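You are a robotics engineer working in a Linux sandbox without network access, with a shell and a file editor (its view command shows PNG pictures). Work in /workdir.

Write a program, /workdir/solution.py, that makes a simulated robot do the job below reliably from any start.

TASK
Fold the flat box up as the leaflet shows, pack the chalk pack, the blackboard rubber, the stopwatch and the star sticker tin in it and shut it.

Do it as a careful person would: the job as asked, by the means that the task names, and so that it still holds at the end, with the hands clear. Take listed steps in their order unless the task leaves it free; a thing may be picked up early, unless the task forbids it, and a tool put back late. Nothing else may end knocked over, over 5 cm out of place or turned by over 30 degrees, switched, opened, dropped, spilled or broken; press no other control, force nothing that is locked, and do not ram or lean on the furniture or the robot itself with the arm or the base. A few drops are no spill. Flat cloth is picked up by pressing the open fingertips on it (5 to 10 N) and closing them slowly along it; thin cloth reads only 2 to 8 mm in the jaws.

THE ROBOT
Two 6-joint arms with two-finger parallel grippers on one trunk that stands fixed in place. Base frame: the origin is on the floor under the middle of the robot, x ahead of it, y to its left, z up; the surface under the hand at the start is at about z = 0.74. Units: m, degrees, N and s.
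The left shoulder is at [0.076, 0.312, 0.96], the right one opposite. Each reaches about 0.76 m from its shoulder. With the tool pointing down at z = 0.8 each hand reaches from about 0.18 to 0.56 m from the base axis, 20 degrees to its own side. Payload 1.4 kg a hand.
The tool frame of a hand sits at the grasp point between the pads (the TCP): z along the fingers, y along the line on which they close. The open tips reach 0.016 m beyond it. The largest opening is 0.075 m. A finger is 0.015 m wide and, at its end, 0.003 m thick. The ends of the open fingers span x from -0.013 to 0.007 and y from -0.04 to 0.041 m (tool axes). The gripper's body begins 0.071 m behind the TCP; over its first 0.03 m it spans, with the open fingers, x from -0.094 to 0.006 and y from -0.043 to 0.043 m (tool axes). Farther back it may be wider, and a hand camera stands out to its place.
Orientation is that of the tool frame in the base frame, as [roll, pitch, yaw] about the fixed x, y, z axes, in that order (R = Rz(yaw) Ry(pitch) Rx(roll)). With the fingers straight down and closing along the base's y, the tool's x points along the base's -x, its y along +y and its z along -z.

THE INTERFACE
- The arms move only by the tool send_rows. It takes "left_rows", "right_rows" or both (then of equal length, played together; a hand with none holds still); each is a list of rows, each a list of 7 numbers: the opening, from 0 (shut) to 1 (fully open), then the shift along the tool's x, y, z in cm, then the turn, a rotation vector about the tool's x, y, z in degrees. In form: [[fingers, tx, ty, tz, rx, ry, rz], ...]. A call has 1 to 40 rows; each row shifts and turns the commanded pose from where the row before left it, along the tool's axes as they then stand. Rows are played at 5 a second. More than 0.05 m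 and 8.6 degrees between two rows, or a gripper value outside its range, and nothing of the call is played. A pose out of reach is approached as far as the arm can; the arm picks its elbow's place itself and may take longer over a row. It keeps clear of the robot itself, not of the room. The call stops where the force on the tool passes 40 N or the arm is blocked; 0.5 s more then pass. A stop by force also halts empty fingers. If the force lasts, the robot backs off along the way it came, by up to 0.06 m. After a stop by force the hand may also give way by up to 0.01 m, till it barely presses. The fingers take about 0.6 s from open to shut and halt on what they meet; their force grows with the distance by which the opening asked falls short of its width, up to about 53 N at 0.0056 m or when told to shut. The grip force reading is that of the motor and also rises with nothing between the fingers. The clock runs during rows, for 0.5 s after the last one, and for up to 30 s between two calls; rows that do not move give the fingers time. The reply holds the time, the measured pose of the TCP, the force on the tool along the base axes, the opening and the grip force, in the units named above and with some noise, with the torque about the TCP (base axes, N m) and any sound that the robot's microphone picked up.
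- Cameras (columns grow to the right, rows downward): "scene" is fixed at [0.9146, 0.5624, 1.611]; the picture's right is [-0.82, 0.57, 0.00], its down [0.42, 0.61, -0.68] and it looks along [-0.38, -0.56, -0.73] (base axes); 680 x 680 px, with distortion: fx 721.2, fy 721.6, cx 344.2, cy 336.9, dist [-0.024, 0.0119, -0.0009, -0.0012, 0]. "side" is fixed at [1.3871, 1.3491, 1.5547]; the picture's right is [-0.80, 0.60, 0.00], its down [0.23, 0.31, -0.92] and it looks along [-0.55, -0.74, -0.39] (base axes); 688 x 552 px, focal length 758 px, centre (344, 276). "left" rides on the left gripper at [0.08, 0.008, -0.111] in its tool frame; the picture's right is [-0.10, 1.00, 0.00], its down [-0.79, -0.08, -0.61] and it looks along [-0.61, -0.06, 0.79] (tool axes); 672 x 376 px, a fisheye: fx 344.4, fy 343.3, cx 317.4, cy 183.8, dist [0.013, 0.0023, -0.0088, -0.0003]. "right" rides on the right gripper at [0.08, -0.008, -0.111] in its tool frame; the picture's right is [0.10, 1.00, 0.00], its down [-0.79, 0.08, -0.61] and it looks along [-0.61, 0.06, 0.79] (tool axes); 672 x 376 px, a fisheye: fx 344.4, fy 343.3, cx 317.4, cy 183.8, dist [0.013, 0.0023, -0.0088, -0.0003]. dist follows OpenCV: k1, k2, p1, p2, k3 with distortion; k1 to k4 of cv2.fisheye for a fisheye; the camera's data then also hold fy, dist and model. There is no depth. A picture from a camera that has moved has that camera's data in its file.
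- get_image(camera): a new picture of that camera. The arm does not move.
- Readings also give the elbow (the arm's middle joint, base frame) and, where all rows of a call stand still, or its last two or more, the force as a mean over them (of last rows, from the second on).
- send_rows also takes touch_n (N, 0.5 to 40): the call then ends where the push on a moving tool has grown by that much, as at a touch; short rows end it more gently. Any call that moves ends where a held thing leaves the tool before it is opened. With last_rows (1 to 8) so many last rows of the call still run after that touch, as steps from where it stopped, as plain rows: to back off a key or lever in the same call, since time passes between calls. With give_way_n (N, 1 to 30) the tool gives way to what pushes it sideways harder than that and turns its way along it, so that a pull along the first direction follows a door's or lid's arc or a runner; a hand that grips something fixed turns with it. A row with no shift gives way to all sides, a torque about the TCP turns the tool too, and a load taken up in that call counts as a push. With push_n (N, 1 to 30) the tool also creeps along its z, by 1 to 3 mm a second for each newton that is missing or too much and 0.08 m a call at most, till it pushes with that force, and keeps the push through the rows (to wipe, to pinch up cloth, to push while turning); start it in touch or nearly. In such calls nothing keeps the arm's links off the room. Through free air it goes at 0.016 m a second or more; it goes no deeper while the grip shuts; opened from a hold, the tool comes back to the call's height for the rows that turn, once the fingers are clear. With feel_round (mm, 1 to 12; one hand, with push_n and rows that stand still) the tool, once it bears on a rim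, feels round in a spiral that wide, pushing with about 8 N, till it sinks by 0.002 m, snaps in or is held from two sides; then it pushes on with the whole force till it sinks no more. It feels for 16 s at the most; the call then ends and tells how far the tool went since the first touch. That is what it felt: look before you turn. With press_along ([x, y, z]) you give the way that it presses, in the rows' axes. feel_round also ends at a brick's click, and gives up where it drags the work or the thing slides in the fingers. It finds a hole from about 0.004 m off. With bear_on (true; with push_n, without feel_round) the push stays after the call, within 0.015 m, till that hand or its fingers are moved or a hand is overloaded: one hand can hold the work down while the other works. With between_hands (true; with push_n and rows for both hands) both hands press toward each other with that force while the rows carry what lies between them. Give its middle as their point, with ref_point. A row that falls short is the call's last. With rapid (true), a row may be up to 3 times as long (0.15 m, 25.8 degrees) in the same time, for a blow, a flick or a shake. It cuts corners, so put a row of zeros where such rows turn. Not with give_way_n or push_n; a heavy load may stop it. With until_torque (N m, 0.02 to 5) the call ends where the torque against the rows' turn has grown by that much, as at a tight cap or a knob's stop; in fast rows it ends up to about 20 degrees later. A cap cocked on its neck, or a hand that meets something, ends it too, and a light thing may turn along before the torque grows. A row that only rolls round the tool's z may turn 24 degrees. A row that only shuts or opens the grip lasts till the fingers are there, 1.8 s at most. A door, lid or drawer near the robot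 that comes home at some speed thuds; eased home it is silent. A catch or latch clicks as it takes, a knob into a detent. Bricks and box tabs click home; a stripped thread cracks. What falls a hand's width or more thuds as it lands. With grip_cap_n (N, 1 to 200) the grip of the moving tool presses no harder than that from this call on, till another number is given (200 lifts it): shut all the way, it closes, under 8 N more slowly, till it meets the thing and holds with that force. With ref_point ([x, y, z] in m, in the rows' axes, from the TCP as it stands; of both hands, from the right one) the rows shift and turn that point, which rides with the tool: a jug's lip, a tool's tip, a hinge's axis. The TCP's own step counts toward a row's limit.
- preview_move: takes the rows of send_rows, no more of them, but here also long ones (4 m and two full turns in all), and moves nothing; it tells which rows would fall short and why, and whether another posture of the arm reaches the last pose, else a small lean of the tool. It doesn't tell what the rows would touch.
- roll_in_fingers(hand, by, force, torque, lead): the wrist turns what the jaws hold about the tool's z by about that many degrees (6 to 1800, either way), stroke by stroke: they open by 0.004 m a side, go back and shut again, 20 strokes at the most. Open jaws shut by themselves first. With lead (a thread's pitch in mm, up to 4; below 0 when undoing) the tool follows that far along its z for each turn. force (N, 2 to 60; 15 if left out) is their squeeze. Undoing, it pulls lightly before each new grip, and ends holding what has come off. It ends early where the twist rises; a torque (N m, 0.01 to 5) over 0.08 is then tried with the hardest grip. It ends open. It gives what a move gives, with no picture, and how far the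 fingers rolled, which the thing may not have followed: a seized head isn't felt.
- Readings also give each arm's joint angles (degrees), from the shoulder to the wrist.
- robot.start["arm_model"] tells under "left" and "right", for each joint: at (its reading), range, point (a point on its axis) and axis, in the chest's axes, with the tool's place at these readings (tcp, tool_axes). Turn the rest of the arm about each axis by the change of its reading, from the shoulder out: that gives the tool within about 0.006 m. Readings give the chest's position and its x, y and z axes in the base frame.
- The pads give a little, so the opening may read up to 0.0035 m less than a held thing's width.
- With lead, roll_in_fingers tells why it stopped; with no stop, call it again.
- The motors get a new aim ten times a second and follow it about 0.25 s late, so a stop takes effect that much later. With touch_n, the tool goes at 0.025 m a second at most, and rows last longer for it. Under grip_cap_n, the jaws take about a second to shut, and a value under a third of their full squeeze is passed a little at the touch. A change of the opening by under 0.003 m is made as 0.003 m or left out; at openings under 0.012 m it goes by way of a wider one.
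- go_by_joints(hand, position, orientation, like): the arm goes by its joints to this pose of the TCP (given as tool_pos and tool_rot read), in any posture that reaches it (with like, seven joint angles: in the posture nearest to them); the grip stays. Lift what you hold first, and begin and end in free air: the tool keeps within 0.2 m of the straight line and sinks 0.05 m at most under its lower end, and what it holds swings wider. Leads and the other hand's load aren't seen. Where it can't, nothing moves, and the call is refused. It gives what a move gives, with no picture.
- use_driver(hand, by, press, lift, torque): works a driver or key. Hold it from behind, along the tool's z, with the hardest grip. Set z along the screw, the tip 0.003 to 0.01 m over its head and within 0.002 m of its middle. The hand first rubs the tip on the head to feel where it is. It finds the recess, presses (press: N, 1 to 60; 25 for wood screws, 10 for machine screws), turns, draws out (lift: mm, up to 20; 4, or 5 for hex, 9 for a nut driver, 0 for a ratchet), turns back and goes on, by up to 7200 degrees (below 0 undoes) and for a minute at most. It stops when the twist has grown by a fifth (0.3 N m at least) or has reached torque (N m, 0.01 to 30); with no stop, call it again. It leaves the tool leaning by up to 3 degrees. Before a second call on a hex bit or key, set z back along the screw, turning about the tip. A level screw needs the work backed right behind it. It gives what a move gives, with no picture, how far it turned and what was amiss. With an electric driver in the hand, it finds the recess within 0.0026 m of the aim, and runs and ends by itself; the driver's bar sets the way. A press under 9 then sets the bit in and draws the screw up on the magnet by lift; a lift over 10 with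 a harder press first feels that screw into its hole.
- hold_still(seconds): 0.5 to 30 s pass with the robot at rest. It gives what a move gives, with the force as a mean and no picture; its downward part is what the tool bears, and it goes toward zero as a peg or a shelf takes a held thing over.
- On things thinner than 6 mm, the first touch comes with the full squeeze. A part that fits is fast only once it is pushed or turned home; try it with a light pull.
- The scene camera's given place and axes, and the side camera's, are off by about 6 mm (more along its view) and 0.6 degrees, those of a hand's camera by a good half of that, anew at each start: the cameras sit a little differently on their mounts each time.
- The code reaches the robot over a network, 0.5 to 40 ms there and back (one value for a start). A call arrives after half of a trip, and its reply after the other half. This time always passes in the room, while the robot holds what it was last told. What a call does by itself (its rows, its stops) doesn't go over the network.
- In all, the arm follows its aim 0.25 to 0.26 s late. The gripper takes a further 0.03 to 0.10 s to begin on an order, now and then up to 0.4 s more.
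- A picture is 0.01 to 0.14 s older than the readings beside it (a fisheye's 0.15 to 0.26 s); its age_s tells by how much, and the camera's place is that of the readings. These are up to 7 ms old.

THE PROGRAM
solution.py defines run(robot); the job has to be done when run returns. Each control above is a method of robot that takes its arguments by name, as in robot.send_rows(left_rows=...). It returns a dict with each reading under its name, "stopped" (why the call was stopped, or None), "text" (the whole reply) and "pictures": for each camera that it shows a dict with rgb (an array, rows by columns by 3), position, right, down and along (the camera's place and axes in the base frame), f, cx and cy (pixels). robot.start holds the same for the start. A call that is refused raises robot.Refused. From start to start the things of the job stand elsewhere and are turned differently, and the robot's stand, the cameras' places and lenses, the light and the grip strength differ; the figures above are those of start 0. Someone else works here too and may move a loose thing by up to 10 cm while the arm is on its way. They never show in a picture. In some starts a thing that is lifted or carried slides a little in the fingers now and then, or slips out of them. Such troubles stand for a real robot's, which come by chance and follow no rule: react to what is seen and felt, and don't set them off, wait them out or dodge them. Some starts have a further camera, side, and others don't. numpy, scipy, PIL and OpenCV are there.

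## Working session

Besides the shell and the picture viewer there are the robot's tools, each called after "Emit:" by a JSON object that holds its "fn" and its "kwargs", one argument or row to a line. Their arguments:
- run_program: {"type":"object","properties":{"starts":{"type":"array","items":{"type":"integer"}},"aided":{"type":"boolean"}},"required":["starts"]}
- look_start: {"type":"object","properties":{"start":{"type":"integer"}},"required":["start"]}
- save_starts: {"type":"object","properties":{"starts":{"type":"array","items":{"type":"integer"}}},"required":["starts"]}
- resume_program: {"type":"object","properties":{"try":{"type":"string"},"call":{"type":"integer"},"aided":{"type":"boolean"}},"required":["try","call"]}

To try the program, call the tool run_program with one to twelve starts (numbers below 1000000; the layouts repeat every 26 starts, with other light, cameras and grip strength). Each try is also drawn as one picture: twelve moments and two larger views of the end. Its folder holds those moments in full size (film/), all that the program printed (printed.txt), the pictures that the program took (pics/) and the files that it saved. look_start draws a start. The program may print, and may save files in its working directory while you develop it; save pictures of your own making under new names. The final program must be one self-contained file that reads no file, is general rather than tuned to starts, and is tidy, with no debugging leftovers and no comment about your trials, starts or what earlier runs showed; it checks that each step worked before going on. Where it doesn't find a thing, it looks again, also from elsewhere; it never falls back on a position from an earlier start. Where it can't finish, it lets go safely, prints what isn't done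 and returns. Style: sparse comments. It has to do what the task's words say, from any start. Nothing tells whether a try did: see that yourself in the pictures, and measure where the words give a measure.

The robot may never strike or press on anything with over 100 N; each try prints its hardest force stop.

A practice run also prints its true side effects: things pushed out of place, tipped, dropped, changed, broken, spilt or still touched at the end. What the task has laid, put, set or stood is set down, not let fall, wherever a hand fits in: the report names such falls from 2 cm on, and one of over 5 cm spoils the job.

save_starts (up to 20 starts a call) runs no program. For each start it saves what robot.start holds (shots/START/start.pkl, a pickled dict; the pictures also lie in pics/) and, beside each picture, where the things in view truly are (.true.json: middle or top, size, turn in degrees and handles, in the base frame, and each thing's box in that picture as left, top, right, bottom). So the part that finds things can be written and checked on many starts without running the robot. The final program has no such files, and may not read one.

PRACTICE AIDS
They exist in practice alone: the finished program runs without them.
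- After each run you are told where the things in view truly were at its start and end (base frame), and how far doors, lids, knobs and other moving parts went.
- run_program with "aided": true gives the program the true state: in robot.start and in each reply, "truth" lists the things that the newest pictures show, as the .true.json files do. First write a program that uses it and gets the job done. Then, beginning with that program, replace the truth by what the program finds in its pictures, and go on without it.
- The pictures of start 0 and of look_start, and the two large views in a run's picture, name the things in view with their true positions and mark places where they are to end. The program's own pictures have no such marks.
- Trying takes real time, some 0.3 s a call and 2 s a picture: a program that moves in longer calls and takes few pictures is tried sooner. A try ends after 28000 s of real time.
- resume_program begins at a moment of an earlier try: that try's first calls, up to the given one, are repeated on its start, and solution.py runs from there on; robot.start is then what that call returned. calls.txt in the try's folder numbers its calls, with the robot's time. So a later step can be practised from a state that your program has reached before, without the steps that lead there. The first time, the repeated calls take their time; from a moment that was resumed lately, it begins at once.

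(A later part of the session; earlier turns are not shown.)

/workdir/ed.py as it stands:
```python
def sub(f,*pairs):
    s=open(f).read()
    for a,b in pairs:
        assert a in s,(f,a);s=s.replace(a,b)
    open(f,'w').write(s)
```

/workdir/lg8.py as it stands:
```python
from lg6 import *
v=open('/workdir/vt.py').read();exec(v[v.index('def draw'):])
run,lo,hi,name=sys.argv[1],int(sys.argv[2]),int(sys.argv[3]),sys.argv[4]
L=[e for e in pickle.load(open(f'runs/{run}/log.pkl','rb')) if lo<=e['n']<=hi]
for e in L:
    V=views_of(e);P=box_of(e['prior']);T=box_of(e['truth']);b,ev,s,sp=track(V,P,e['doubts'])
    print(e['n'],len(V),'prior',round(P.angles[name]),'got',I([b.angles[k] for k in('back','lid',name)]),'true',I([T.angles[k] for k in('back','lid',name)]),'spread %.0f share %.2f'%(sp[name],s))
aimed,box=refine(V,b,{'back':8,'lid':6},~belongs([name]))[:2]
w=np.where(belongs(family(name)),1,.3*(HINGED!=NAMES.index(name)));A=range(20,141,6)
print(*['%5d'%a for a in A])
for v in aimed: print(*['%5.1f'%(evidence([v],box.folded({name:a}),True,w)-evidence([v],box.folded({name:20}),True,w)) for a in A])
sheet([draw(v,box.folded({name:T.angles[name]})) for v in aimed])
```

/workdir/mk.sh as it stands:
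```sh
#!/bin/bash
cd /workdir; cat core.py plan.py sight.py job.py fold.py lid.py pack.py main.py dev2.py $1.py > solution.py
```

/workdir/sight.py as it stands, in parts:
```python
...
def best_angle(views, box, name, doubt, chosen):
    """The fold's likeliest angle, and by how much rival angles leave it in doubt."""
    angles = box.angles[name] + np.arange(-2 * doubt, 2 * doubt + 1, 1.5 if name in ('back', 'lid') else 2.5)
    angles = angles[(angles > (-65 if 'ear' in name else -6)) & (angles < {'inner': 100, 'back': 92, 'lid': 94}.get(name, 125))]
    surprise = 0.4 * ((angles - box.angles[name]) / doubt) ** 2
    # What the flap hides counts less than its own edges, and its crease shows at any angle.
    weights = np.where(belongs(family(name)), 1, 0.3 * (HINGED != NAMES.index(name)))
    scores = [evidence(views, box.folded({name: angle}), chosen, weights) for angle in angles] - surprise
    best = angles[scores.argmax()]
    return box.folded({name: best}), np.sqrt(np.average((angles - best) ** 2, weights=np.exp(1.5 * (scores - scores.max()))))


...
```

View /workdir/v/a.png

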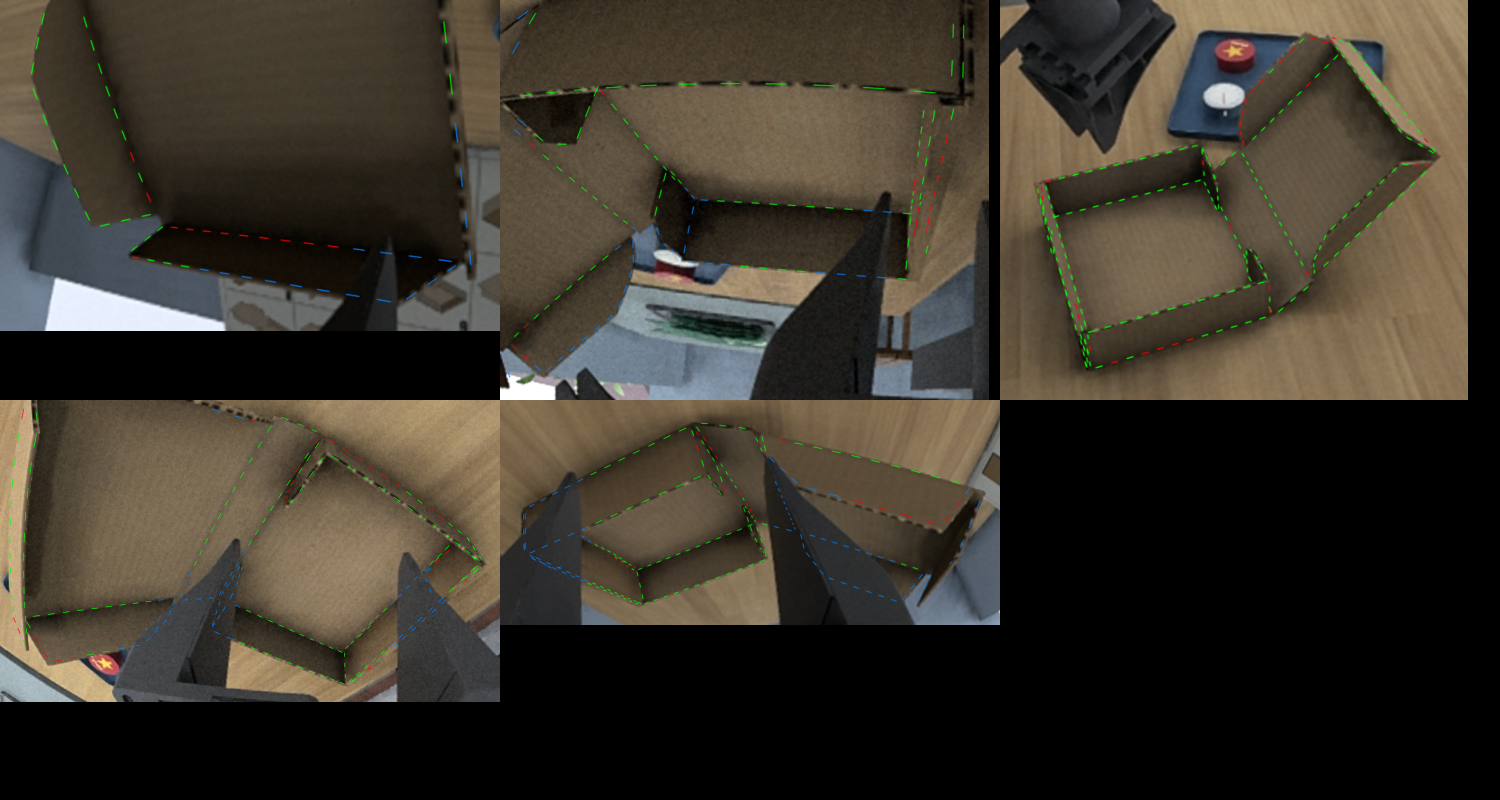

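```bash
cd /workdir && export OMP_NUM_THREADS=1 OPENBLAS_NUM_THREADS=1 && python - <<'E'
from ed import sub
sub('sight.py',
('''    angles = angles[(angles > (-65 if 'ear' in name else -6)) & (angles < {'inner': 100, 'back': 92, 'lid': 94}.get(name, 125))]
''','''    kind = name.split()[-1]
    least, most = -65 if kind == 'ear' else -6, {'inner': 100, 'wing': 100, 'back': 92, 'lid': 94}.get(kind, 125)
    angles = angles[(angles > least) & (angles < most)]
'''))
E
python lg8.py 113_start63 755 783 'left wing' | head -4; grep -n "best_angle" -A12 sight.py | sed -n 1,14p; grep -n "def refind" -A7 job.py | head -3
```

```text
770 3 prior 70 got (38,3,70) true (35,6,70) spread 16 share 0.79
775 3 prior 70 got (38,3,52) true (37,6,70) spread 24 share 0.83
779 4 prior 70 got (38,4,52) true (37,6,70) spread 21 share 0.82
783 5 prior 70 got (38,4,70) true (37,6,70) spread 27 share 0.83
317:def best_angle(views, box, name, doubt, chosen):
318-    """The fold's likeliest angle, and by how much rival angles leave it in doubt."""
319-    angles = box.angles[name] + np.arange(-2 * doubt, 2 * doubt + 1, 1.5 if name in ('back', 'lid') else 2.5)
320-    kind = name.split()[-1]
321-    least, most = -65 if kind == 'ear' else -6, {'inner': 100, 'wing': 100, 'back': 92, 'lid': 94}.get(kind, 125)
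322-    angles = angles[(angles > least) & (angles < most)]
323-    surprise = 0.4 * ((angles - box.angles[name]) / doubt) ** 2
324-    # What the flap hides counts less than its own edges, and its crease shows at any angle.
325-    weights = np.where(belongs(family(name)), 1, 0.3 * (HINGED != NAMES.index(name)))
326-    scores = [evidence(views, box.folded({name: angle}), chosen, weights) for angle in angles] - surprise
327-    best = angles[scores.argmax()]
328-    return box.folded({name: best}), np.sqrt(np.average((angles - best) ** 2, weights=np.exp(1.5 * (scores - scores.max()))))
329-
--
240:    def refind(self, view, radius):
241-        """Search one view for a box that isn't where it was; its lid may have been bent as well."""
242-        bent = {name: (self.box.angles[name], 12) for name in family('back') if self.box.angles[name]}
```

```bash
cd /workdir && export OMP_NUM_THREADS=1 OPENBLAS_NUM_THREADS=1 && python - <<'E'
from ed import sub
sub('sight.py',
('''    angles = box.angles[name] + np.arange(-2 * doubt, 2 * doubt + 1, 1.5 if name in ('back', 'lid') else 2.5)
    kind = name.split()[-1]
    least, most = -65 if kind == 'ear' else -6, {'inner': 100, 'wing': 100, 'back': 92, 'lid': 94}.get(kind, 125)
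    angles = angles[(angles > least) & (angles < most)]
''','''    kind = name.split()[-1]
    least, most = -64 if kind == 'ear' else -5, {'inner': 99, 'wing': 99, 'back': 91, 'lid': 93}.get(kind, 124)
    angles = box.angles[name] + np.arange(-2 * doubt, 2 * doubt + 1, 1.5 if kind in ('back', 'lid') else 2.5)
    angles = np.unique(angles.clip(least, most))
'''))
E
python lg8.py 113_start63 755 783 'left wing' | head -4; python rp2.py | sed -n 3,6p; python fin.py && mkdir -p bak/fin4 && cp solution.py core.py plan.py sight.py job.py fold.py lid.py pack.py main.py bak/fin4/ && diff bak/fin3/solution.py solution.py; cat main.py
```

```text
770 3 prior 70 got (38,3,70) true (35,6,70) spread 16 share 0.79
775 3 prior 70 got (38,3,52) true (37,6,70) spread 24 share 0.83
779 4 prior 70 got (38,4,52) true (37,6,70) spread 21 share 0.82
783 5 prior 70 got (38,4,70) true (37,6,70) spread 27 share 0.83
0.83 back=44 lid=2 tuck=0 left wing=0 right wing=78 left back ear=91 right back ear=89 [ 0.384 -0.114] -125.2 ['right wing']
0.85 back=45 lid=1 tuck=0 left wing=0 right wing=77 left back ear=91 right back ear=90 [ 0.384 -0.113] -125.4 ['right wing']
0.83 back=43 lid=3 tuck=0 left wing=0 right wing=77 left back ear=91 right back ear=89 [ 0.383 -0.114] -125.4 []
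0.84 back=43 lid=3 tuck=0 left wing=0 right wing=77 left back ear=91 right back ear=89 [ 0.384 -0.114] -125.4 []
2612 lines; long: []
874c874
< def evidence(views, box, chosen=True):
---
> def evidence(views, box, chosen=True, weights=np.ones(len(OWNER))):
876c876
<     return sum(credit(e.strength(1)).max(1, initial=-1) @ e.shares() for e in edges)
---
>     return sum(credit(e.strength(1)).max(1, initial=-1) @ (e.shares() * weights[e.index]) for e in edges)
881,882c881,884
<     angles = box.angles[name] + np.arange(-2 * doubt, 2 * doubt + 1, 1.5 if name in ('back', 'lid') else 2.5)
<     angles = angles[(angles > (-65 if 'ear' in name else -6)) & (angles < {'inner': 100, 'back': 92, 'lid': 94}.get(name, 125))]
---
>     kind = name.split()[-1]
>     least, most = -64 if kind == 'ear' else -5, {'inner': 99, 'wing': 99, 'back': 91, 'lid': 93}.get(kind, 124)
>     angles = box.angles[name] + np.arange(-2 * doubt, 2 * doubt + 1, 1.5 if kind in ('back', 'lid') else 2.5)
>     angles = np.unique(angles.clip(least, most))
884c886,888
<     scores = [evidence(views, box.folded({name: angle}), chosen) for angle in angles] - surprise
---
>     # What the flap hides counts less than its own edges, and its crease shows at any angle.
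>     weights = np.where(belongs(family(name)), 1, 0.3 * (HINGED != NAMES.index(name)))
>     scores = [evidence(views, box.folded({name: angle}), chosen, weights) for angle in angles] - surprise
2072c2076,2077
<         self.expect({name: (now, 20), 'back': (box.angles['back'], 8), 'lid': (box.angles['lid'], 6)})
---
>         lid = {'back': (box.angles['back'], 8), 'lid': (box.angles['lid'], 6)}
>         self.expect({name: (now, 45 if self.goes['setback'] else 20), **lid})
2074c2079
<         self.expect({name: (SET * top, 45), 'back': (box.angles['back'], 8), 'lid': (box.angles['lid'], 6)})
---
>         self.expect({name: (SET * top, 45), **lid})


# ---------------------------------------------------------------- the job


def do_job(job):
    stages = {'finding the flat box': job.prepare, 'folding its walls': job.walls, 'folding its lid': job.lid_flaps,
              'packing it': job.pack, 'shutting it': job.close}
    for i, stage in enumerate(stages.values()):
        try:
            stage()
        except Exception as reason:  # whatever it is, the hands have to let go
            print(f'Stuck at: {reason}. Not done: {", ".join(list(stages)[i:])}.')
            break
    else:
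        print('The box is folded, packed and shut.')
    job.withdraw()
    if job.tray_home:
        print('Not done: putting the tray back.')


def run(robot):
    do_job(Packer(robot))
```

Emit:
{"fn": "run_program", "kwargs": {
  "starts": [141,142,143,144,145,146,147,148]
}}

```text
start 141: the program ran to its end; ended at 1571 s after 1138 calls; force stops 0; side effects: none; picture: runs/114_start141/film.png
truly, at the start (base frame, m): flat box middle [0.403, -0.168, 0.741], turned -105.0 degrees; chalk pack middle [0.559, 0.065, 0.754], turned -176.0 degrees; flat box inside top [0.404, -0.168, 0.743], turned -105.0 degrees; blackboard rubber middle [0.554, 0.158, 0.754], turned 177.0 degrees; stopwatch middle [0.445, 0.061, 0.753], turned -169.0 degrees; star sticker tin middle [0.444, 0.156, 0.753], turned 166.0 degrees; flat box front wall middle [0.295, -0.139, 0.741], turned to -0.0 degrees (shut 90.0, open 0.0); flat box wall top middle [0.268, -0.132, 0.741], turned to -0.0 degrees (shut 90.0, open 0.0); flat box inner wall middle [0.242, -0.125, 0.741], turned to -0.0 degrees (shut 90.0, open 0.0); flat box left front ear middle [0.327, -0.017, 0.741], turned to -0.0 degrees (shut 90.0, open 0.0); flat box left side middle [0.436, -0.046, 0.741], turned to 0.0 degrees (shut 90.0, open 0.0); flat box right front ear middle [0.262, -0.26, 0.741], turned to -0.0 degrees (shut 90.0, open 0.0); flat box right side middle [0.37, -0.29, 0.741], turned to 0.0 degrees (shut 90.0, open 0.0); flat box back wall middle [0.51, -0.197, 0.741], turned to -0.0 degrees (shut 90.0, open 0.0); flat box left back ear middle [0.542, -0.075, 0.741], turned to 0.0 degrees (shut 90.0, open 0.0); flat box right back ear middle [0.477, -0.318, 0.741], turned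 to 0.0 degrees (shut 90.0, open 0.0)
truly, at the end (base frame, m): flat box middle [0.333, -0.103, 0.741], turned -115.0 degrees; chalk pack middle [0.323, -0.056, 0.753], turned 67.0 degrees; flat box inside top [0.334, -0.103, 0.743], turned -115.0 degrees; blackboard rubber middle [0.38, -0.086, 0.753], turned 66.0 degrees; stopwatch middle [0.293, -0.133, 0.752], turned -43.0 degrees; star sticker tin middle [0.346, -0.165, 0.752], turned 131.0 degrees; flat box right back ear middle [0.378, -0.205, 0.766], turned to 90.0 degrees (shut 90.0, open 0.0); flat box right side middle [0.291, -0.195, 0.766], turned to 90.2 degrees (shut 90.0, open 0.0); flat box right lid wing middle [0.294, -0.192, 0.768], turned to 87.9 degrees (shut 90.0, open 0.0); flat box back wall middle [0.412, -0.139, 0.766], turned to 90.3 degrees (shut 90.0, open 0.0); flat box lid middle [0.337, -0.105, 0.787], turned to 92.1 degrees (shut 90.0, open 0.0); flat box right front ear middle [0.227, -0.133, 0.766], turned to 89.6 degrees (shut 90.0, open 0.0); flat box wall top middle [0.257, -0.068, 0.791], turned to 81.4 degrees (shut 90.0, open 0.0); flat box lid flap middle [0.267, -0.072, 0.764], turned to 97.6 degrees (shut 90.0, open 0.0); flat box inner wall middle [0.26, -0.069, 0.767], turned to 97.6 degrees (shut 90.0, open 0.0); flat box front wall middle [0.254, -0.066, 0.766], turned to 89.5 degrees (shut 90.0, open 0.0)
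truly, parts that move: flat box front wall turns from 90 (shut) to 0 (open) degrees: -0 at the start, -1.5 to 90.6 on the way, 89.5 at the end; flat box wall top turns from 90 (shut) to 0 (open) degrees: -0 at the start, -0.1 to 98.5 on the way, 81.4 at the end; flat box inner wall turns from 90 (shut) to 0 (open) degrees: -0 at the start, -0 to 110.3 on the way, 97.6 at the end; flat box left front ear turns from 90 (shut) to 0 (open) degrees: -0 at the start, -77.4 to 140 on the way, 89.6 at the end; flat box left side turns from 90 (shut) to 0 (open) degrees: 0 at the start, 0 to 160.4 on the way, 90.1 at the end; flat box right front ear turns from 90 (shut) to 0 (open) degrees: -0 at the start, -48.8 to 138.9 on the way, 89.6 at the end; flat box right side turns from 90 (shut) to 0 (open) degrees: 0 at the start, 0 to 151.8 on the way, 90.2 at the end; flat box back wall turns from 90 (shut) to 0 (open) degrees: -0 at the start, -2.5 to 90.5 on the way, 90.3 at the end
The box is folded, packed and shut.

start 142: the program ran to its end; ended at 1621 s after 1205 calls; force stops 0; side effects: none; picture: runs/114_start142/film.png
truly, at the start (base frame, m): flat box middle [0.389, -0.186, 0.741], turned -129.0 degrees; chalk pack middle [0.658, 0.177, 0.754], turned -30.0 degrees; flat box inside top [0.39, -0.187, 0.743], turned -129.0 degrees; blackboard rubber middle [0.609, 0.097, 0.754], turned -37.0 degrees; stopwatch middle [0.754, 0.117, 0.753], turned -23.0 degrees; star sticker tin middle [0.701, 0.037, 0.753], turned -48.0 degrees; flat box front wall middle [0.303, -0.116, 0.741], turned to -0.0 degrees (shut 90.0, open 0.0); flat box wall top middle [0.281, -0.099, 0.741], turned to -0.0 degrees (shut 90.0, open 0.0); flat box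 inner wall middle [0.26, -0.082, 0.741], turned to -0.0 degrees (shut 90.0, open 0.0); flat box right side middle [0.31, -0.284, 0.741], turned to 0.0 degrees (shut 90.0, open 0.0); flat box left side middle [0.468, -0.088, 0.741], turned to 0.0 degrees (shut 90.0, open 0.0); flat box right front ear middle [0.222, -0.214, 0.741], turned to -0.0 degrees (shut 90.0, open 0.0); flat box left front ear middle [0.381, -0.017, 0.741], turned to -0.0 degrees (shut 90.0, open 0.0); flat box back wall middle [0.476, -0.256, 0.741], turned to -0.0 degrees (shut 90.0, open 0.0); flat box right back ear middle [0.396, -0.354, 0.741], turned to 0.0 degrees (shut 90.0, open 0.0); flat box left back ear middle [0.554, -0.158, 0.741], turned to 0.0 degrees (shut 90.0, open 0.0)
truly, at the end (base frame, m): flat box middle [0.334, -0.108, 0.741], turned -119.0 degrees; chalk pack middle [0.327, -0.06, 0.753], turned -118.0 degrees; flat box inside top [0.335, -0.109, 0.743], turned -119.0 degrees; blackboard rubber middle [0.38, -0.092, 0.753], turned -119.0 degrees; stopwatch middle [0.29, -0.142, 0.752], turned -110.0 degrees; star sticker tin middle [0.339, -0.166, 0.752], turned -130.0 degrees; flat box right back ear middle [0.371, -0.213, 0.766], turned to 90.1 degrees (shut 90.0, open 0.0); flat box right side middle [0.285, -0.197, 0.766], turned to 90.0 degrees (shut 90.0, open 0.0); flat box right lid wing middle [0.289, -0.195, 0.768], turned to 87.9 degrees (shut 90.0, open 0.0); flat box back wall middle [0.41, -0.149, 0.766], turned to 90.4 degrees (shut 90.0, open 0.0); flat box lid middle [0.338, -0.11, 0.787], turned to 92.1 degrees (shut 90.0, open 0.0); flat box right front ear middle [0.226, -0.132, 0.766], turned to 89.6 degrees (shut 90.0, open 0.0); leaflet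 middle [0.669, -0.542, 0.873], turned -147.0 degrees; flat box wall top middle [0.26, -0.068, 0.791], turned to 81.1 degrees (shut 90.0, open 0.0); flat box lid flap middle [0.27, -0.073, 0.764], turned to 98.3 degrees (shut 90.0, open 0.0); flat box inner wall middle [0.264, -0.07, 0.767], turned to 98.0 degrees (shut 90.0, open 0.0)
truly, parts that move: flat box front wall turns from 90 (shut) to 0 (open) degrees: -0 at the start, -2.1 to 90.6 on the way, 89.5 at the end; flat box wall top turns from 90 (shut) to 0 (open) degrees: -0 at the start, -0.1 to 98.5 on the way, 81.1 at the end; flat box inner wall turns from 90 (shut) to 0 (open) degrees: -0 at the start, -0 to 110 on the way, 98 at the end; flat box right side turns from 90 (shut) to 0 (open) degrees: 0 at the start, 0 to 152.5 on the way, 90 at the end; flat box left side turns from 90 (shut) to 0 (open) degrees: 0 at the start, 0 to 160.4 on the way, 90.1 at the end; flat box right front ear turns from 90 (shut) to 0 (open) degrees: -0 at the start, -51.3 to 140.2 on the way, 89.6 at the end; flat box left front ear turns from 90 (shut) to 0 (open) degrees: -0 at the start, -77.2 to 139 on the way, 89.6 at the end; flat box back wall turns from 90 (shut) to 0 (open) degrees: -0 at the start, -0.7 to 90.5 on the way, 90.4 at the end
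The box is folded, packed and shut.

start 143: the program ran to its end; ended at 1550 s after 1193 calls; force stops 0; side effects: none; picture: runs/114_start143/film.png
truly, at the start (base frame, m): flat box middle [0.309, -0.124, 0.741], turned -147.0 degrees; chalk pack middle [0.627, 0.169, 0.754], turned 19.0 degrees; flat box inside top [0.31, -0.125, 0.743], turned -147.0 degrees; blackboard rubber middle [0.655, 0.081, 0.754], turned 12.0 degrees; stopwatch middle [0.736, 0.202, 0.753], turned 26.0 degrees; star sticker tin middle [0.761, 0.11, 0.753], turned 1.0 degrees; flat box back wall middle [0.371, -0.217, 0.741], turned to -0.0 degrees (shut 90.0, open 0.0); flat box left back ear middle [0.476, -0.147, 0.741], turned to 0.0 degrees (shut 90.0, open 0.0); flat box left side middle [0.415, -0.054, 0.741], turned to 0.0 degrees (shut 90.0, open 0.0); flat box right back ear middle [0.265, -0.285, 0.741], turned to 0.0 degrees (shut 90.0, open 0.0); flat box lid middle [0.429, -0.305, 0.741], turned to 0.0 degrees (shut 90.0, open 0.0); flat box right side middle [0.204, -0.193, 0.741], turned to 0.0 degrees (shut 90.0, open 0.0); flat box front wall middle [0.248, -0.031, 0.741], turned to -0.0 degrees (shut 90.0, open 0.0); flat box left lid wing middle [0.527, -0.244, 0.741], turned to 0.0 degrees (shut 90.0, open 0.0); flat box wall top middle [0.233, -0.007, 0.741], turned to -0.0 degrees (shut 90.0, open 0.0); flat box left front ear middle [0.353, 0.04, 0.741], turned to -0.0 degrees (shut 90.0, open 0.0)
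truly, at the end (base frame, m): flat box middle [0.351, -0.093, 0.741], turned -117.0 degrees; chalk pack middle [0.342, -0.046, 0.753], turned -116.0 degrees; flat box inside top [0.352, -0.094, 0.743], turned -117.0 degrees; blackboard rubber middle [0.401, -0.073, 0.753], turned 63.0 degrees; stopwatch middle [0.305, -0.118, 0.752], turned -33.0 degrees; star sticker tin middle [0.359, -0.15, 0.752], turned -69.0 degrees; flat box right back ear middle [0.391, -0.197, 0.766], turned to 90.1 degrees (shut 90.0, open 0.0); flat box right side middle [0.304, -0.183, 0.766], turned to 90.1 degrees (shut 90.0, open 0.0); flat box right lid wing middle [0.308, -0.181, 0.768], turned to 87.9 degrees (shut 90.0, open 0.0); flat box back wall middle [0.427, -0.132, 0.766], turned to 90.4 degrees (shut 90.0, open 0.0); flat box lid middle [0.355, -0.095, 0.787], turned to 92.1 degrees (shut 90.0, open 0.0); flat box right front ear middle [0.243, -0.119, 0.766], turned to 89.6 degrees (shut 90.0, open 0.0); leaflet middle [0.739, -0.43, 0.873], turned -124.0 degrees; flat box wall top middle [0.276, -0.055, 0.791], turned to 82.0 degrees (shut 90.0, open 0.0); flat box lid flap middle [0.285, -0.06, 0.764], turned to 97.2 degrees (shut 90.0, open 0.0); flat box inner wall middle [0.28, -0.057, 0.767], turned to 97.0 degrees (shut 90.0, open 0.0)
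truly, parts that move: flat box back wall turns from 90 (shut) to 0 (open) degrees: -0 at the start, -4.1 to 90.5 on the way, 90.4 at the end; flat box left back ear turns from 90 (shut) to 0 (open) degrees: 0 at the start, -76.7 to 152.7 on the way, 90.3 at the end; flat box left side turns from 90 (shut) to 0 (open) degrees: 0 at the start, 0 to 160.2 on the way, 90.2 at the end; flat box right back ear turns from 90 (shut) to 0 (open) degrees: 0 at the start, -30.6 to 152 on the way, 90.1 at the end; flat box lid turns from 90 (shut) to 0 (open) degrees: 0 at the start, -1 to 92.1 on the way, 92.1 at the end; flat box right side turns from 90 (shut) to 0 (open) degrees: 0 at the start, 0 to 147.3 on the way, 90.1 at the end; flat box front wall turns from 90 (shut) to 0 (open) degrees: -0 at the start, -1.3 to 90.7 on the way, 89.5 at the end; flat box left lid wing turns from 90 (shut) to 0 (open) degrees: 0 at the start, -0.3 to 117.5 on the way, 87.9 at the end
The box is folded, packed and shut.

start 144: the program ran to its end; ended at 1474 s after 1050 calls; force stops 0; side effects: none; picture: runs/114_start144/film.png
truly, at the start (base frame, m): flat box middle [0.364, -0.112, 0.741], turned -132.0 degrees; chalk pack middle [0.488, 0.113, 0.754], turned 51.0 degrees; flat box inside top [0.366, -0.113, 0.743], turned -132.0 degrees; blackboard rubber middle [0.558, 0.051, 0.754], turned 44.0 degrees; stopwatch middle [0.563, 0.197, 0.753], turned 58.0 degrees; star sticker tin middle [0.633, 0.132, 0.753], turned 33.0 degrees; flat box right side middle [0.28, -0.206, 0.741], turned to 0.0 degrees (shut 90.0, open 0.0); flat box front wall middle [0.282, -0.038, 0.741], turned to -0.0 degrees (shut 90.0, open 0.0); flat box right front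 ear middle [0.196, -0.131, 0.741], turned to -0.0 degrees (shut 90.0, open 0.0); flat box wall top middle [0.261, -0.019, 0.741], turned to -0.0 degrees (shut 90.0, open 0.0); flat box back wall middle [0.447, -0.187, 0.741], turned to -0.0 degrees (shut 90.0, open 0.0); flat box inner wall middle [0.241, -0.001, 0.741], turned to -0.0 degrees (shut 90.0, open 0.0); flat box right back ear middle [0.362, -0.28, 0.741], turned to 0.0 degrees (shut 90.0, open 0.0); flat box left side middle [0.449, -0.018, 0.741], turned to 0.0 degrees (shut 90.0, open 0.0); flat box left front ear middle [0.365, 0.057, 0.741], turned to -0.0 degrees (shut 90.0, open 0.0); flat box left back ear middle [0.531, -0.093, 0.741], turned to 0.0 degrees (shut 90.0, open 0.0)
truly, at the end (base frame, m): flat box middle [0.348, -0.1, 0.741], turned -118.0 degrees; chalk pack middle [0.339, -0.054, 0.753], turned -119.0 degrees; flat box inside top [0.35, -0.101, 0.743], turned -118.0 degrees; blackboard rubber middle [0.401, -0.081, 0.753], turned -118.0 degrees; stopwatch middle [0.29, -0.132, 0.752], turned 70.0 degrees; star sticker tin middle [0.354, -0.159, 0.752], turned -57.0 degrees; flat box right back ear middle [0.386, -0.205, 0.766], turned to 90.0 degrees (shut 90.0, open 0.0); flat box right side middle [0.3, -0.189, 0.766], turned to 90.0 degrees (shut 90.0, open 0.0); flat box right lid wing middle [0.304, -0.187, 0.768], turned to 87.9 degrees (shut 90.0, open 0.0); flat box back wall middle [0.424, -0.141, 0.766], turned to 90.3 degrees (shut 90.0, open 0.0); flat box lid middle [0.352, -0.102, 0.787], turned to 92.1 degrees (shut 90.0, open 0.0); flat box right front ear middle [0.24, -0.124, 0.766], turned to 89.6 degrees (shut 90.0, open 0.0); flat box wall top middle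 [0.274, -0.06, 0.791], turned to 82.0 degrees (shut 90.0, open 0.0); flat box lid flap middle [0.284, -0.065, 0.764], turned to 97.7 degrees (shut 90.0, open 0.0); flat box inner wall middle [0.278, -0.062, 0.767], turned to 97.1 degrees (shut 90.0, open 0.0); flat box left back ear middle [0.456, -0.074, 0.766], turned to 90.0 degrees (shut 90.0, open 0.0)
truly, parts that move: flat box right side turns from 90 (shut) to 0 (open) degrees: 0 at the start, 0 to 147.9 on the way, 90 at the end; flat box front wall turns from 90 (shut) to 0 (open) degrees: -0 at the start, -2.7 to 90.7 on the way, 89.5 at the end; flat box right front ear turns from 90 (shut) to 0 (open) degrees: -0 at the start, -33.3 to 140.1 on the way, 89.6 at the end; flat box wall top turns from 90 (shut) to 0 (open) degrees: -0 at the start, -0.1 to 98.6 on the way, 82 at the end; flat box back wall turns from 90 (shut) to 0 (open) degrees: -0 at the start, -0 to 90.5 on the way, 90.3 at the end; flat box inner wall turns from 90 (shut) to 0 (open) degrees: -0 at the start, -0 to 110.1 on the way, 97.1 at the end; flat box right back ear turns from 90 (shut) to 0 (open) degrees: 0 at the start, -33.3 to 151.7 on the way, 90 at the end; flat box left side turns from 90 (shut) to 0 (open) degrees: 0 at the start, 0 to 160 on the way, 90.4 at the end
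The box is folded, packed and shut.

start 145: the program ran to its end; ended at 1602 s after 1177 calls; force stops 0; side effects: none; picture: runs/114_start145/film.png
truly, at the start (base frame, m): flat box middle [0.372, -0.145, 0.741], turned -139.0 degrees; chalk pack middle [0.554, 0.128, 0.754], turned -7.0 degrees; flat box inside top [0.373, -0.146, 0.743], turned -139.0 degrees; blackboard rubber middle [0.54, 0.036, 0.754], turned -14.0 degrees; stopwatch middle [0.666, 0.109, 0.753], turned 0.0 degrees; star sticker tin middle [0.648, 0.016, 0.753], turned -25.0 degrees; flat box right side middle [0.276, -0.227, 0.741], turned to 0.0 degrees (shut 90.0, open 0.0); flat box right front ear middle [0.203, -0.142, 0.741], turned to -0.0 degrees (shut 90.0, open 0.0); flat box front wall middle [0.299, -0.061, 0.741], turned to -0.0 degrees (shut 90.0, open 0.0); flat box wall top middle [0.281, -0.039, 0.741], turned to -0.0 degrees (shut 90.0, open 0.0); flat box right back ear middle [0.348, -0.311, 0.741], turned to 0.0 degrees (shut 90.0, open 0.0); flat box inner wall middle [0.263, -0.019, 0.741], turned to -0.0 degrees (shut 90.0, open 0.0); flat box back wall middle [0.444, -0.229, 0.741], turned to -0.0 degrees (shut 90.0, open 0.0); flat box left side middle [0.467, -0.063, 0.741], turned to 0.0 degrees (shut 90.0, open 0.0); flat box left front ear middle [0.394, 0.023, 0.741], turned to -0.0 degrees (shut 90.0, open 0.0); flat box right lid wing middle [0.428, -0.388, 0.741], turned to 0.0 degrees (shut 90.0, open 0.0)
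truly, at the end (base frame, m): flat box middle [0.359, -0.095, 0.741], turned -117.0 degrees; chalk pack middle [0.352, -0.05, 0.753], turned -117.0 degrees; flat box inside top [0.36, -0.096, 0.743], turned -117.0 degrees; blackboard rubber middle [0.406, -0.08, 0.753], turned -117.0 degrees; stopwatch middle [0.313, -0.129, 0.752], turned -10.0 degrees; star sticker tin middle [0.368, -0.159, 0.752], turned -54.0 degrees; flat box right back ear middle [0.4, -0.199, 0.766], turned to 90.0 degrees (shut 90.0, open 0.0); flat box right side middle [0.313, -0.186, 0.766], turned to 90.0 degrees (shut 90.0, open 0.0); flat box right lid wing middle [0.317, -0.183, 0.768], turned to 87.9 degrees (shut 90.0, open 0.0); leaflet middle [0.65, -0.492, 0.873], turned -140.0 degrees; flat box back wall middle [0.436, -0.134, 0.766], turned to 90.4 degrees (shut 90.0, open 0.0); flat box lid middle [0.363, -0.097, 0.787], turned to 92.1 degrees (shut 90.0, open 0.0); flat box right front ear middle [0.252, -0.122, 0.766], turned to 89.6 degrees (shut 90.0, open 0.0); flat box wall top middle [0.284, -0.058, 0.791], turned to 82.8 degrees (shut 90.0, open 0.0); flat box lid flap middle [0.294, -0.062, 0.764], turned to 97.6 degrees (shut 90.0, open 0.0); flat box inner wall middle [0.288, -0.059, 0.767], turned to 96.3 degrees (shut 90.0, open 0.0)
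truly, parts that move: flat box right side turns from 90 (shut) to 0 (open) degrees: 0 at the start, 0 to 159 on the way, 90 at the end; flat box right front ear turns from 90 (shut) to 0 (open) degrees: -0 at the start, -72.8 to 139.2 on the way, 89.6 at the end; flat box front wall turns from 90 (shut) to 0 (open) degrees: -0 at the start, -0.3 to 90.6 on the way, 89.5 at the end; flat box wall top turns from 90 (shut) to 0 (open) degrees: -0 at the start, -0.1 to 98.4 on the way, 82.8 at the end; flat box right back ear turns from 90 (shut) to 0 (open) degrees: 0 at the start, -72.7 to 151.9 on the way, 90 at the end; flat box inner wall turns from 90 (shut) to 0 (open) degrees: -0 at the start, -0 to 99.7 on the way, 96.3 at the end; flat box back wall turns from 90 (shut) to 0 (open) degrees: -0 at the start, -2.1 to 90.5 on the way, 90.4 at the end; flat box left side turns from 90 (shut) to 0 (open) degrees: 0 at the start, 0 to 160.3 on the way, 90.1 at the end
The box is folded, packed and shut.

start 146: the program ran to its end; ended at 1490 s after 1109 calls; force stops 0; side effects: none; picture: runs/114_start146/film.png
truly, at the start (base frame, m): flat box middle [0.405, -0.112, 0.741], turned -146.0 degrees; chalk pack middle [0.544, 0.218, 0.754], turned 2.0 degrees; flat box inside top [0.406, -0.114, 0.743], turned -146.0 degrees; blackboard rubber middle [0.545, 0.125, 0.754], turned -5.0 degrees; stopwatch middle [0.658, 0.217, 0.753], turned 9.0 degrees; star sticker tin middle [0.655, 0.123, 0.753], turned -16.0 degrees; flat box right side middle [0.301, -0.183, 0.741], turned to 0.0 degrees (shut 90.0, open 0.0); flat box right front ear middle [0.238, -0.09, 0.741], turned to -0.0 degrees (shut 90.0, open 0.0); flat box front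 wall middle [0.343, -0.02, 0.741], turned to -0.0 degrees (shut 90.0, open 0.0); flat box wall top middle [0.327, 0.003, 0.741], turned to -0.0 degrees (shut 90.0, open 0.0); flat box inner wall middle [0.312, 0.026, 0.741], turned to -0.0 degrees (shut 90.0, open 0.0); flat box right back ear middle [0.363, -0.275, 0.741], turned to 0.0 degrees (shut 90.0, open 0.0); flat box back wall middle [0.468, -0.205, 0.741], turned to -0.0 degrees (shut 90.0, open 0.0); flat box left side middle [0.51, -0.042, 0.741], turned to 0.0 degrees (shut 90.0, open 0.0); flat box left front ear middle [0.447, 0.051, 0.741], turned to -0.0 degrees (shut 90.0, open 0.0); flat box left back ear middle [0.572, -0.133, 0.741], turned to 0.0 degrees (shut 90.0, open 0.0)
truly, at the end (base frame, m): flat box middle [0.344, -0.099, 0.741], turned -119.0 degrees; chalk pack middle [0.342, -0.046, 0.753], turned -119.0 degrees; flat box inside top [0.345, -0.099, 0.743], turned -119.0 degrees; blackboard rubber middle [0.398, -0.075, 0.753], turned -119.0 degrees; stopwatch middle [0.297, -0.127, 0.752], turned -15.0 degrees; star sticker tin middle [0.351, -0.157, 0.752], turned -74.0 degrees; flat box right back ear middle [0.38, -0.204, 0.766], turned to 89.9 degrees (shut 90.0, open 0.0); flat box right side middle [0.294, -0.188, 0.766], turned to 89.5 degrees (shut 90.0, open 0.0); flat box right lid wing middle [0.298, -0.185, 0.768], turned to 87.8 degrees (shut 90.0, open 0.0); leaflet middle [0.659, -0.495, 0.873], turned -142.0 degrees; flat box back wall middle [0.419, -0.141, 0.766], turned to 90.4 degrees (shut 90.0, open 0.0); flat box lid middle [0.348, -0.101, 0.787], turned to 92.0 degrees (shut 90.0, open 0.0); flat box right front ear middle [0.235, -0.121, 0.766], turned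 to 89.6 degrees (shut 90.0, open 0.0); flat box wall top middle [0.271, -0.058, 0.791], turned to 82.5 degrees (shut 90.0, open 0.0); flat box lid flap middle [0.279, -0.063, 0.764], turned to 96.6 degrees (shut 90.0, open 0.0); flat box left back ear middle [0.452, -0.075, 0.766], turned to 90.0 degrees (shut 90.0, open 0.0)
truly, parts that move: flat box right side turns from 90 (shut) to 0 (open) degrees: 0 at the start, 0 to 147 on the way, 89.5 at the end; flat box right front ear turns from 90 (shut) to 0 (open) degrees: -0 at the start, -29.4 to 140.1 on the way, 89.6 at the end; flat box front wall turns from 90 (shut) to 0 (open) degrees: -0 at the start, -1.4 to 90.7 on the way, 89.5 at the end; flat box wall top turns from 90 (shut) to 0 (open) degrees: -0 at the start, -0.1 to 98.6 on the way, 82.5 at the end; flat box inner wall turns from 90 (shut) to 0 (open) degrees: -0 at the start, -0 to 108.6 on the way, 96.6 at the end; flat box right back ear turns from 90 (shut) to 0 (open) degrees: 0 at the start, -29.4 to 152.1 on the way, 89.9 at the end; flat box back wall turns from 90 (shut) to 0 (open) degrees: -0 at the start, -0 to 90.5 on the way, 90.4 at the end; flat box left side turns from 90 (shut) to 0 (open) degrees: 0 at the start, 0 to 160.1 on the way, 90.3 at the end
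The box is folded, packed and shut.

start 147: the program ran to its end; ended at 1554 s after 1125 calls; force stops 0; side effects: none; picture: runs/114_start147/film.png
truly, at the start (base frame, m): flat box middle [0.364, -0.149, 0.741], turned -119.0 degrees; chalk pack middle [0.55, 0.078, 0.754], turned 56.0 degrees; flat box inside top [0.365, -0.15, 0.743], turned -119.0 degrees; blackboard rubber middle [0.626, 0.024, 0.754], turned 49.0 degrees; stopwatch middle [0.617, 0.17, 0.753], turned 63.0 degrees; star sticker tin middle [0.692, 0.112, 0.753], turned 38.0 degrees; flat box front wall middle [0.267, -0.095, 0.741], turned to -0.0 degrees (shut 90.0, open 0.0); flat box wall top middle [0.242, -0.081, 0.741], turned to -0.0 degrees (shut 90.0, open 0.0); flat box inner wall middle [0.218, -0.068, 0.741], turned to -0.0 degrees (shut 90.0, open 0.0); flat box left front ear middle [0.327, 0.016, 0.741], turned to -0.0 degrees (shut 90.0, open 0.0); flat box left side middle [0.425, -0.039, 0.741], turned to 0.0 degrees (shut 90.0, open 0.0); flat box right front ear middle [0.204, -0.204, 0.741], turned to -0.0 degrees (shut 90.0, open 0.0); flat box right side middle [0.303, -0.259, 0.741], turned to 0.0 degrees (shut 90.0, open 0.0); flat box back wall middle [0.461, -0.203, 0.741], turned to -0.0 degrees (shut 90.0, open 0.0); flat box left back ear middle [0.522, -0.092, 0.741], turned to 0.0 degrees (shut 90.0, open 0.0); flat box right back ear middle [0.4, -0.313, 0.741], turned to 0.0 degrees (shut 90.0, open 0.0)
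truly, at the end (base frame, m): flat box middle [0.344, -0.1, 0.741], turned -116.0 degrees; chalk pack middle [0.338, -0.05, 0.753], turned -116.0 degrees; flat box inside top [0.345, -0.101, 0.743], turned -116.0 degrees; blackboard rubber middle [0.394, -0.082, 0.753], turned -115.0 degrees; stopwatch middle [0.3, -0.134, 0.752], turned 106.0 degrees; star sticker tin middle [0.356, -0.157, 0.752], turned -59.0 degrees; flat box right back ear middle [0.386, -0.203, 0.766], turned to 90.0 degrees (shut 90.0, open 0.0); flat box right side middle [0.299, -0.191, 0.766], turned to 90.3 degrees (shut 90.0, open 0.0); flat box right lid wing middle [0.303, -0.188, 0.768], turned to 87.9 degrees (shut 90.0, open 0.0); flat box back wall middle [0.421, -0.138, 0.766], turned to 90.3 degrees (shut 90.0, open 0.0); flat box lid middle [0.348, -0.102, 0.787], turned to 92.1 degrees (shut 90.0, open 0.0); leaflet middle [0.709, -0.537, 0.873], turned -136.0 degrees; flat box wall top middle [0.269, -0.063, 0.791], turned to 81.8 degrees (shut 90.0, open 0.0); flat box lid flap middle [0.279, -0.067, 0.764], turned to 97.9 degrees (shut 90.0, open 0.0); flat box inner wall middle [0.272, -0.064, 0.767], turned to 97.2 degrees (shut 90.0, open 0.0); flat box front wall middle [0.266, -0.061, 0.766], turned to 89.5 degrees (shut 90.0, open 0.0)
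truly, parts that move: flat box front wall turns from 90 (shut) to 0 (open) degrees: -0 at the start, -2.8 to 90.6 on the way, 89.5 at the end; flat box wall top turns from 90 (shut) to 0 (open) degrees: -0 at the start, -0.1 to 98.6 on the way, 81.8 at the end; flat box inner wall turns from 90 (shut) to 0 (open) degrees: -0 at the start, -0 to 110.3 on the way, 97.2 at the end; flat box left front ear turns from 90 (shut) to 0 (open) degrees: -0 at the start, -76.7 to 140.3 on the way, 89.6 at the end; flat box left side turns from 90 (shut) to 0 (open) degrees: 0 at the start, 0 to 160.2 on the way, 90 at the end; flat box right front ear turns from 90 (shut) to 0 (open) degrees: -0 at the start, -39.7 to 139.9 on the way, 89.6 at the end; flat box right side turns from 90 (shut) to 0 (open) degrees: 0 at the start, 0 to 149.4 on the way, 90.3 at the end; flat box back wall turns from 90 (shut) to 0 (open) degrees: -0 at the start, -0.5 to 90.5 on the way, 90.3 at the end
The box is folded, packed and shut.

start 148: the program ran to its end; ended at 1806 s after 1246 calls; force stops 0; side effects: none; picture: runs/114_start148/film.png
truly, at the start (base frame, m): flat box middle [0.328, 0.156, 0.741], turned -100.0 degrees; chalk pack middle [0.406, 0.564, 0.754], turned 15.0 degrees; flat box inside top [0.33, 0.156, 0.743], turned -100.0 degrees; blackboard rubber middle [0.427, 0.473, 0.754], turned 8.0 degrees; stopwatch middle [0.517, 0.587, 0.753], turned 22.0 degrees; star sticker tin middle [0.535, 0.494, 0.753], turned -3.0 degrees; flat box right side middle [0.306, 0.032, 0.741], turned to 0.0 degrees (shut 90.0, open 0.0); flat box right front ear middle [0.195, 0.052, 0.741], turned to -0.0 degrees (shut 90.0, open 0.0); flat box right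 back ear middle [0.415, 0.013, 0.741], turned to 0.0 degrees (shut 90.0, open 0.0); flat box left front ear middle [0.24, 0.3, 0.741], turned to -0.0 degrees (shut 90.0, open 0.0); flat box left side middle [0.351, 0.281, 0.741], turned to 0.0 degrees (shut 90.0, open 0.0); flat box front wall middle [0.219, 0.176, 0.741], turned to -0.0 degrees (shut 90.0, open 0.0); flat box wall top middle [0.191, 0.181, 0.741], turned to -0.0 degrees (shut 90.0, open 0.0); desk things tray middle [0.467, 0.527, 0.746], turned 12.0 degrees; flat box inner wall middle [0.165, 0.186, 0.741], turned to -0.0 degrees (shut 90.0, open 0.0); flat box back wall middle [0.438, 0.137, 0.741], turned to -0.0 degrees (shut 90.0, open 0.0)
truly, at the end (base frame, m): flat box middle [0.321, -0.074, 0.741], turned -123.0 degrees; chalk pack middle [0.318, -0.025, 0.753], turned 57.0 degrees; flat box inside top [0.323, -0.075, 0.743], turned -123.0 degrees; blackboard rubber middle [0.37, -0.062, 0.753], turned 57.0 degrees; stopwatch middle [0.273, -0.1, 0.752], turned -130.0 degrees; star sticker tin middle [0.323, -0.131, 0.752], turned -117.0 degrees; desk things tray middle [0.467, 0.527, 0.746], turned 12.0 degrees; flat box right back ear middle [0.351, -0.182, 0.766], turned to 90.0 degrees (shut 90.0, open 0.0); flat box right lid wing middle [0.27, -0.158, 0.784], turned to 87.9 degrees (shut 90.0, open 0.0); flat box right side middle [0.266, -0.16, 0.766], turned to 90.0 degrees (shut 90.0, open 0.0); flat box back wall middle [0.395, -0.122, 0.766], turned to 86.8 degrees (shut 90.0, open 0.0); flat box lid middle [0.328, -0.079, 0.802], turned to 85.1 degrees (shut 90.0, open 0.0); flat box right front ear middle [0.212, -0.09, 0.766], turned to 89.6 degrees (shut 90.0, open 0.0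); flat box left back ear middle [0.431, -0.058, 0.766], turned to 90.0 degrees (shut 90.0, open 0.0); flat box lid flap middle [0.245, -0.025, 0.806], turned to 30.5 degrees (shut 90.0, open 0.0); flat box wall top middle [0.251, -0.029, 0.791], turned to 80.0 degrees (shut 90.0, open 0.0)
truly, parts that move: flat box right side turns from 90 (shut) to 0 (open) degrees: 0 at the start, -0.1 to 154.6 on the way, 90 at the end; flat box right front ear turns from 90 (shut) to 0 (open) degrees: -0 at the start, -58.6 to 139.2 on the way, 89.6 at the end; flat box right back ear turns from 90 (shut) to 0 (open) degrees: 0 at the start, -58.5 to 152.8 on the way, 90 at the end; flat box left front ear turns from 90 (shut) to 0 (open) degrees: -0 at the start, -76 to 138.1 on the way, 89.6 at the end; flat box left side turns from 90 (shut) to 0 (open) degrees: 0 at the start, 0 to 160 on the way, 90 at the end; flat box front wall turns from 90 (shut) to 0 (open) degrees: -0 at the start, -2.9 to 90.6 on the way, 89.5 at the end; flat box wall top turns from 90 (shut) to 0 (open) degrees: -0 at the start, -0.1 to 98.5 on the way, 80 at the end; flat box inner wall turns from 90 (shut) to 0 (open) degrees: -0 at the start, -0.1 to 110.3 on the way, 99 at the end
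Stuck at: the box is out of sight. Not done: shutting it.
```

```bash
cd /workdir; ls runs/114_start148/pics | grep png | tail -42 | tr '\n' ' '; ls runs/114_start148/film | tr '\n' ' '; awk '{print}' runs/114_start148/calls.txt | grep -v preview | tail -125 | awk '{printf "%s:%s:%s ", $1,int($2),substr($4,1,1)}'
```

```text
776_left.png 785_scene.png 787_left.png 789_right.png 795_left.png 804_scene.png 806_left.png 808_right.png 814_left.png 832_scene.png 834_left.png 836_right.png 841_scene.png 845_right.png 851_left.png 860_scene.png 862_left.png 864_right.png 870_left.png 879_scene.png 881_left.png 883_right.png 889_left.png 907_scene.png 909_left.png 911_right.png 916_scene.png 920_right.png 926_left.png 932_left.png 941_scene.png 943_left.png 945_right.png 953_right.png 971_scene.png 973_left.png 975_right.png 981_left.png 990_scene.png 992_left.png 994_right.png 999_scene.png 00_0s.png 01_100s.png 02_304s.png 03_535s.png 04_718s.png 05_944s.png 06_1198s.png 07_1315s.png 08_1443s.png 09_1517s.png 10_1679s.png 11_1806s.png 1047:1524:s 1049:1525:s 1051:1526:s 1053:1529:s 1055:1531:s 1057:1536:s 1058:1537:h 1059:1537:g 1061:1538:s 1063:1539:s 1065:1542:s 1067:1543:s 1068:1543:g 1069:1544:h 1070:1544:g 1071:1545:h 1072:1545:g 1074:1550:s 1076:1551:s 1077:1551:g 1079:1554:s 1081:1554:s 1082:1555:h 1083:1555:g 1085:1556:s 1087:1558:s 1089:1559:s 1091:1560:s 1093:1563:s 1095:1565:s 1097:1574:s 1099:1574:s 1100:1575:h 1101:1575:g 1103:1577:s 1105:1578:s 1107:1580:s 1109:1581:s 1110:1581:g 1111:1582:h 1112:1582:g 1113:1583:h 1114:1583:g 1116:1590:s 1118:1591:s 1119:1592:h 1120:1592:g 1122:1594:s 1124:1596:s 1126:1599:s 1128:1601:s 1129:1601:g 1130:1602:h 1131:1602:g 1132:1603:h 1133:1603:g 1135:1607:s 1137:1609:s 1139:1611:s 1140:1612:h 1141:1612:g 1143:1613:s 1145:1619:s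 1146:1627:h 1148:1628:s 1150:1629:s 1152:1631:s 1154:1634:s 1156:1635:s 1158:1636:s 1160:1638:s 1162:1639:s 1164:1640:s 1166:1641:s 1168:1642:s 1170:1643:s 1172:1644:s 1174:1646:s 1176:1647:s 1178:1648:s 1180:1650:s 1182:1651:s 1183:1666:h 1185:1668:s 1186:1669:g 1187:1670:h 1188:1670:g 1189:1671:h 1190:1671:g 1192:1677:s 1194:1679:s 1195:1679:g 1197:1690:s 1198:1691:h 1199:1691:g 1201:1701:s 1203:1703:s 1204:1704:h 1205:1704:g 1207:1713:s 1209:1715:s 1210:1715:g 1212:1724:s 1213:1725:h 1214:1725:g 1216:1735:s 1218:1740:s 1219:1741:h 1220:1741:g 1222:1749:s 1224:1752:s 1225:1753:h 1226:1753:g 1228:1766:s 1230:1769:s 1232:1773:s 1233:1774:h 1234:1774:g 1236:1786:s 1238:1794:s 1240:1799:s 1241:1800:h 1242:1800:g 1244:1805:s 1246:1805:s 
```

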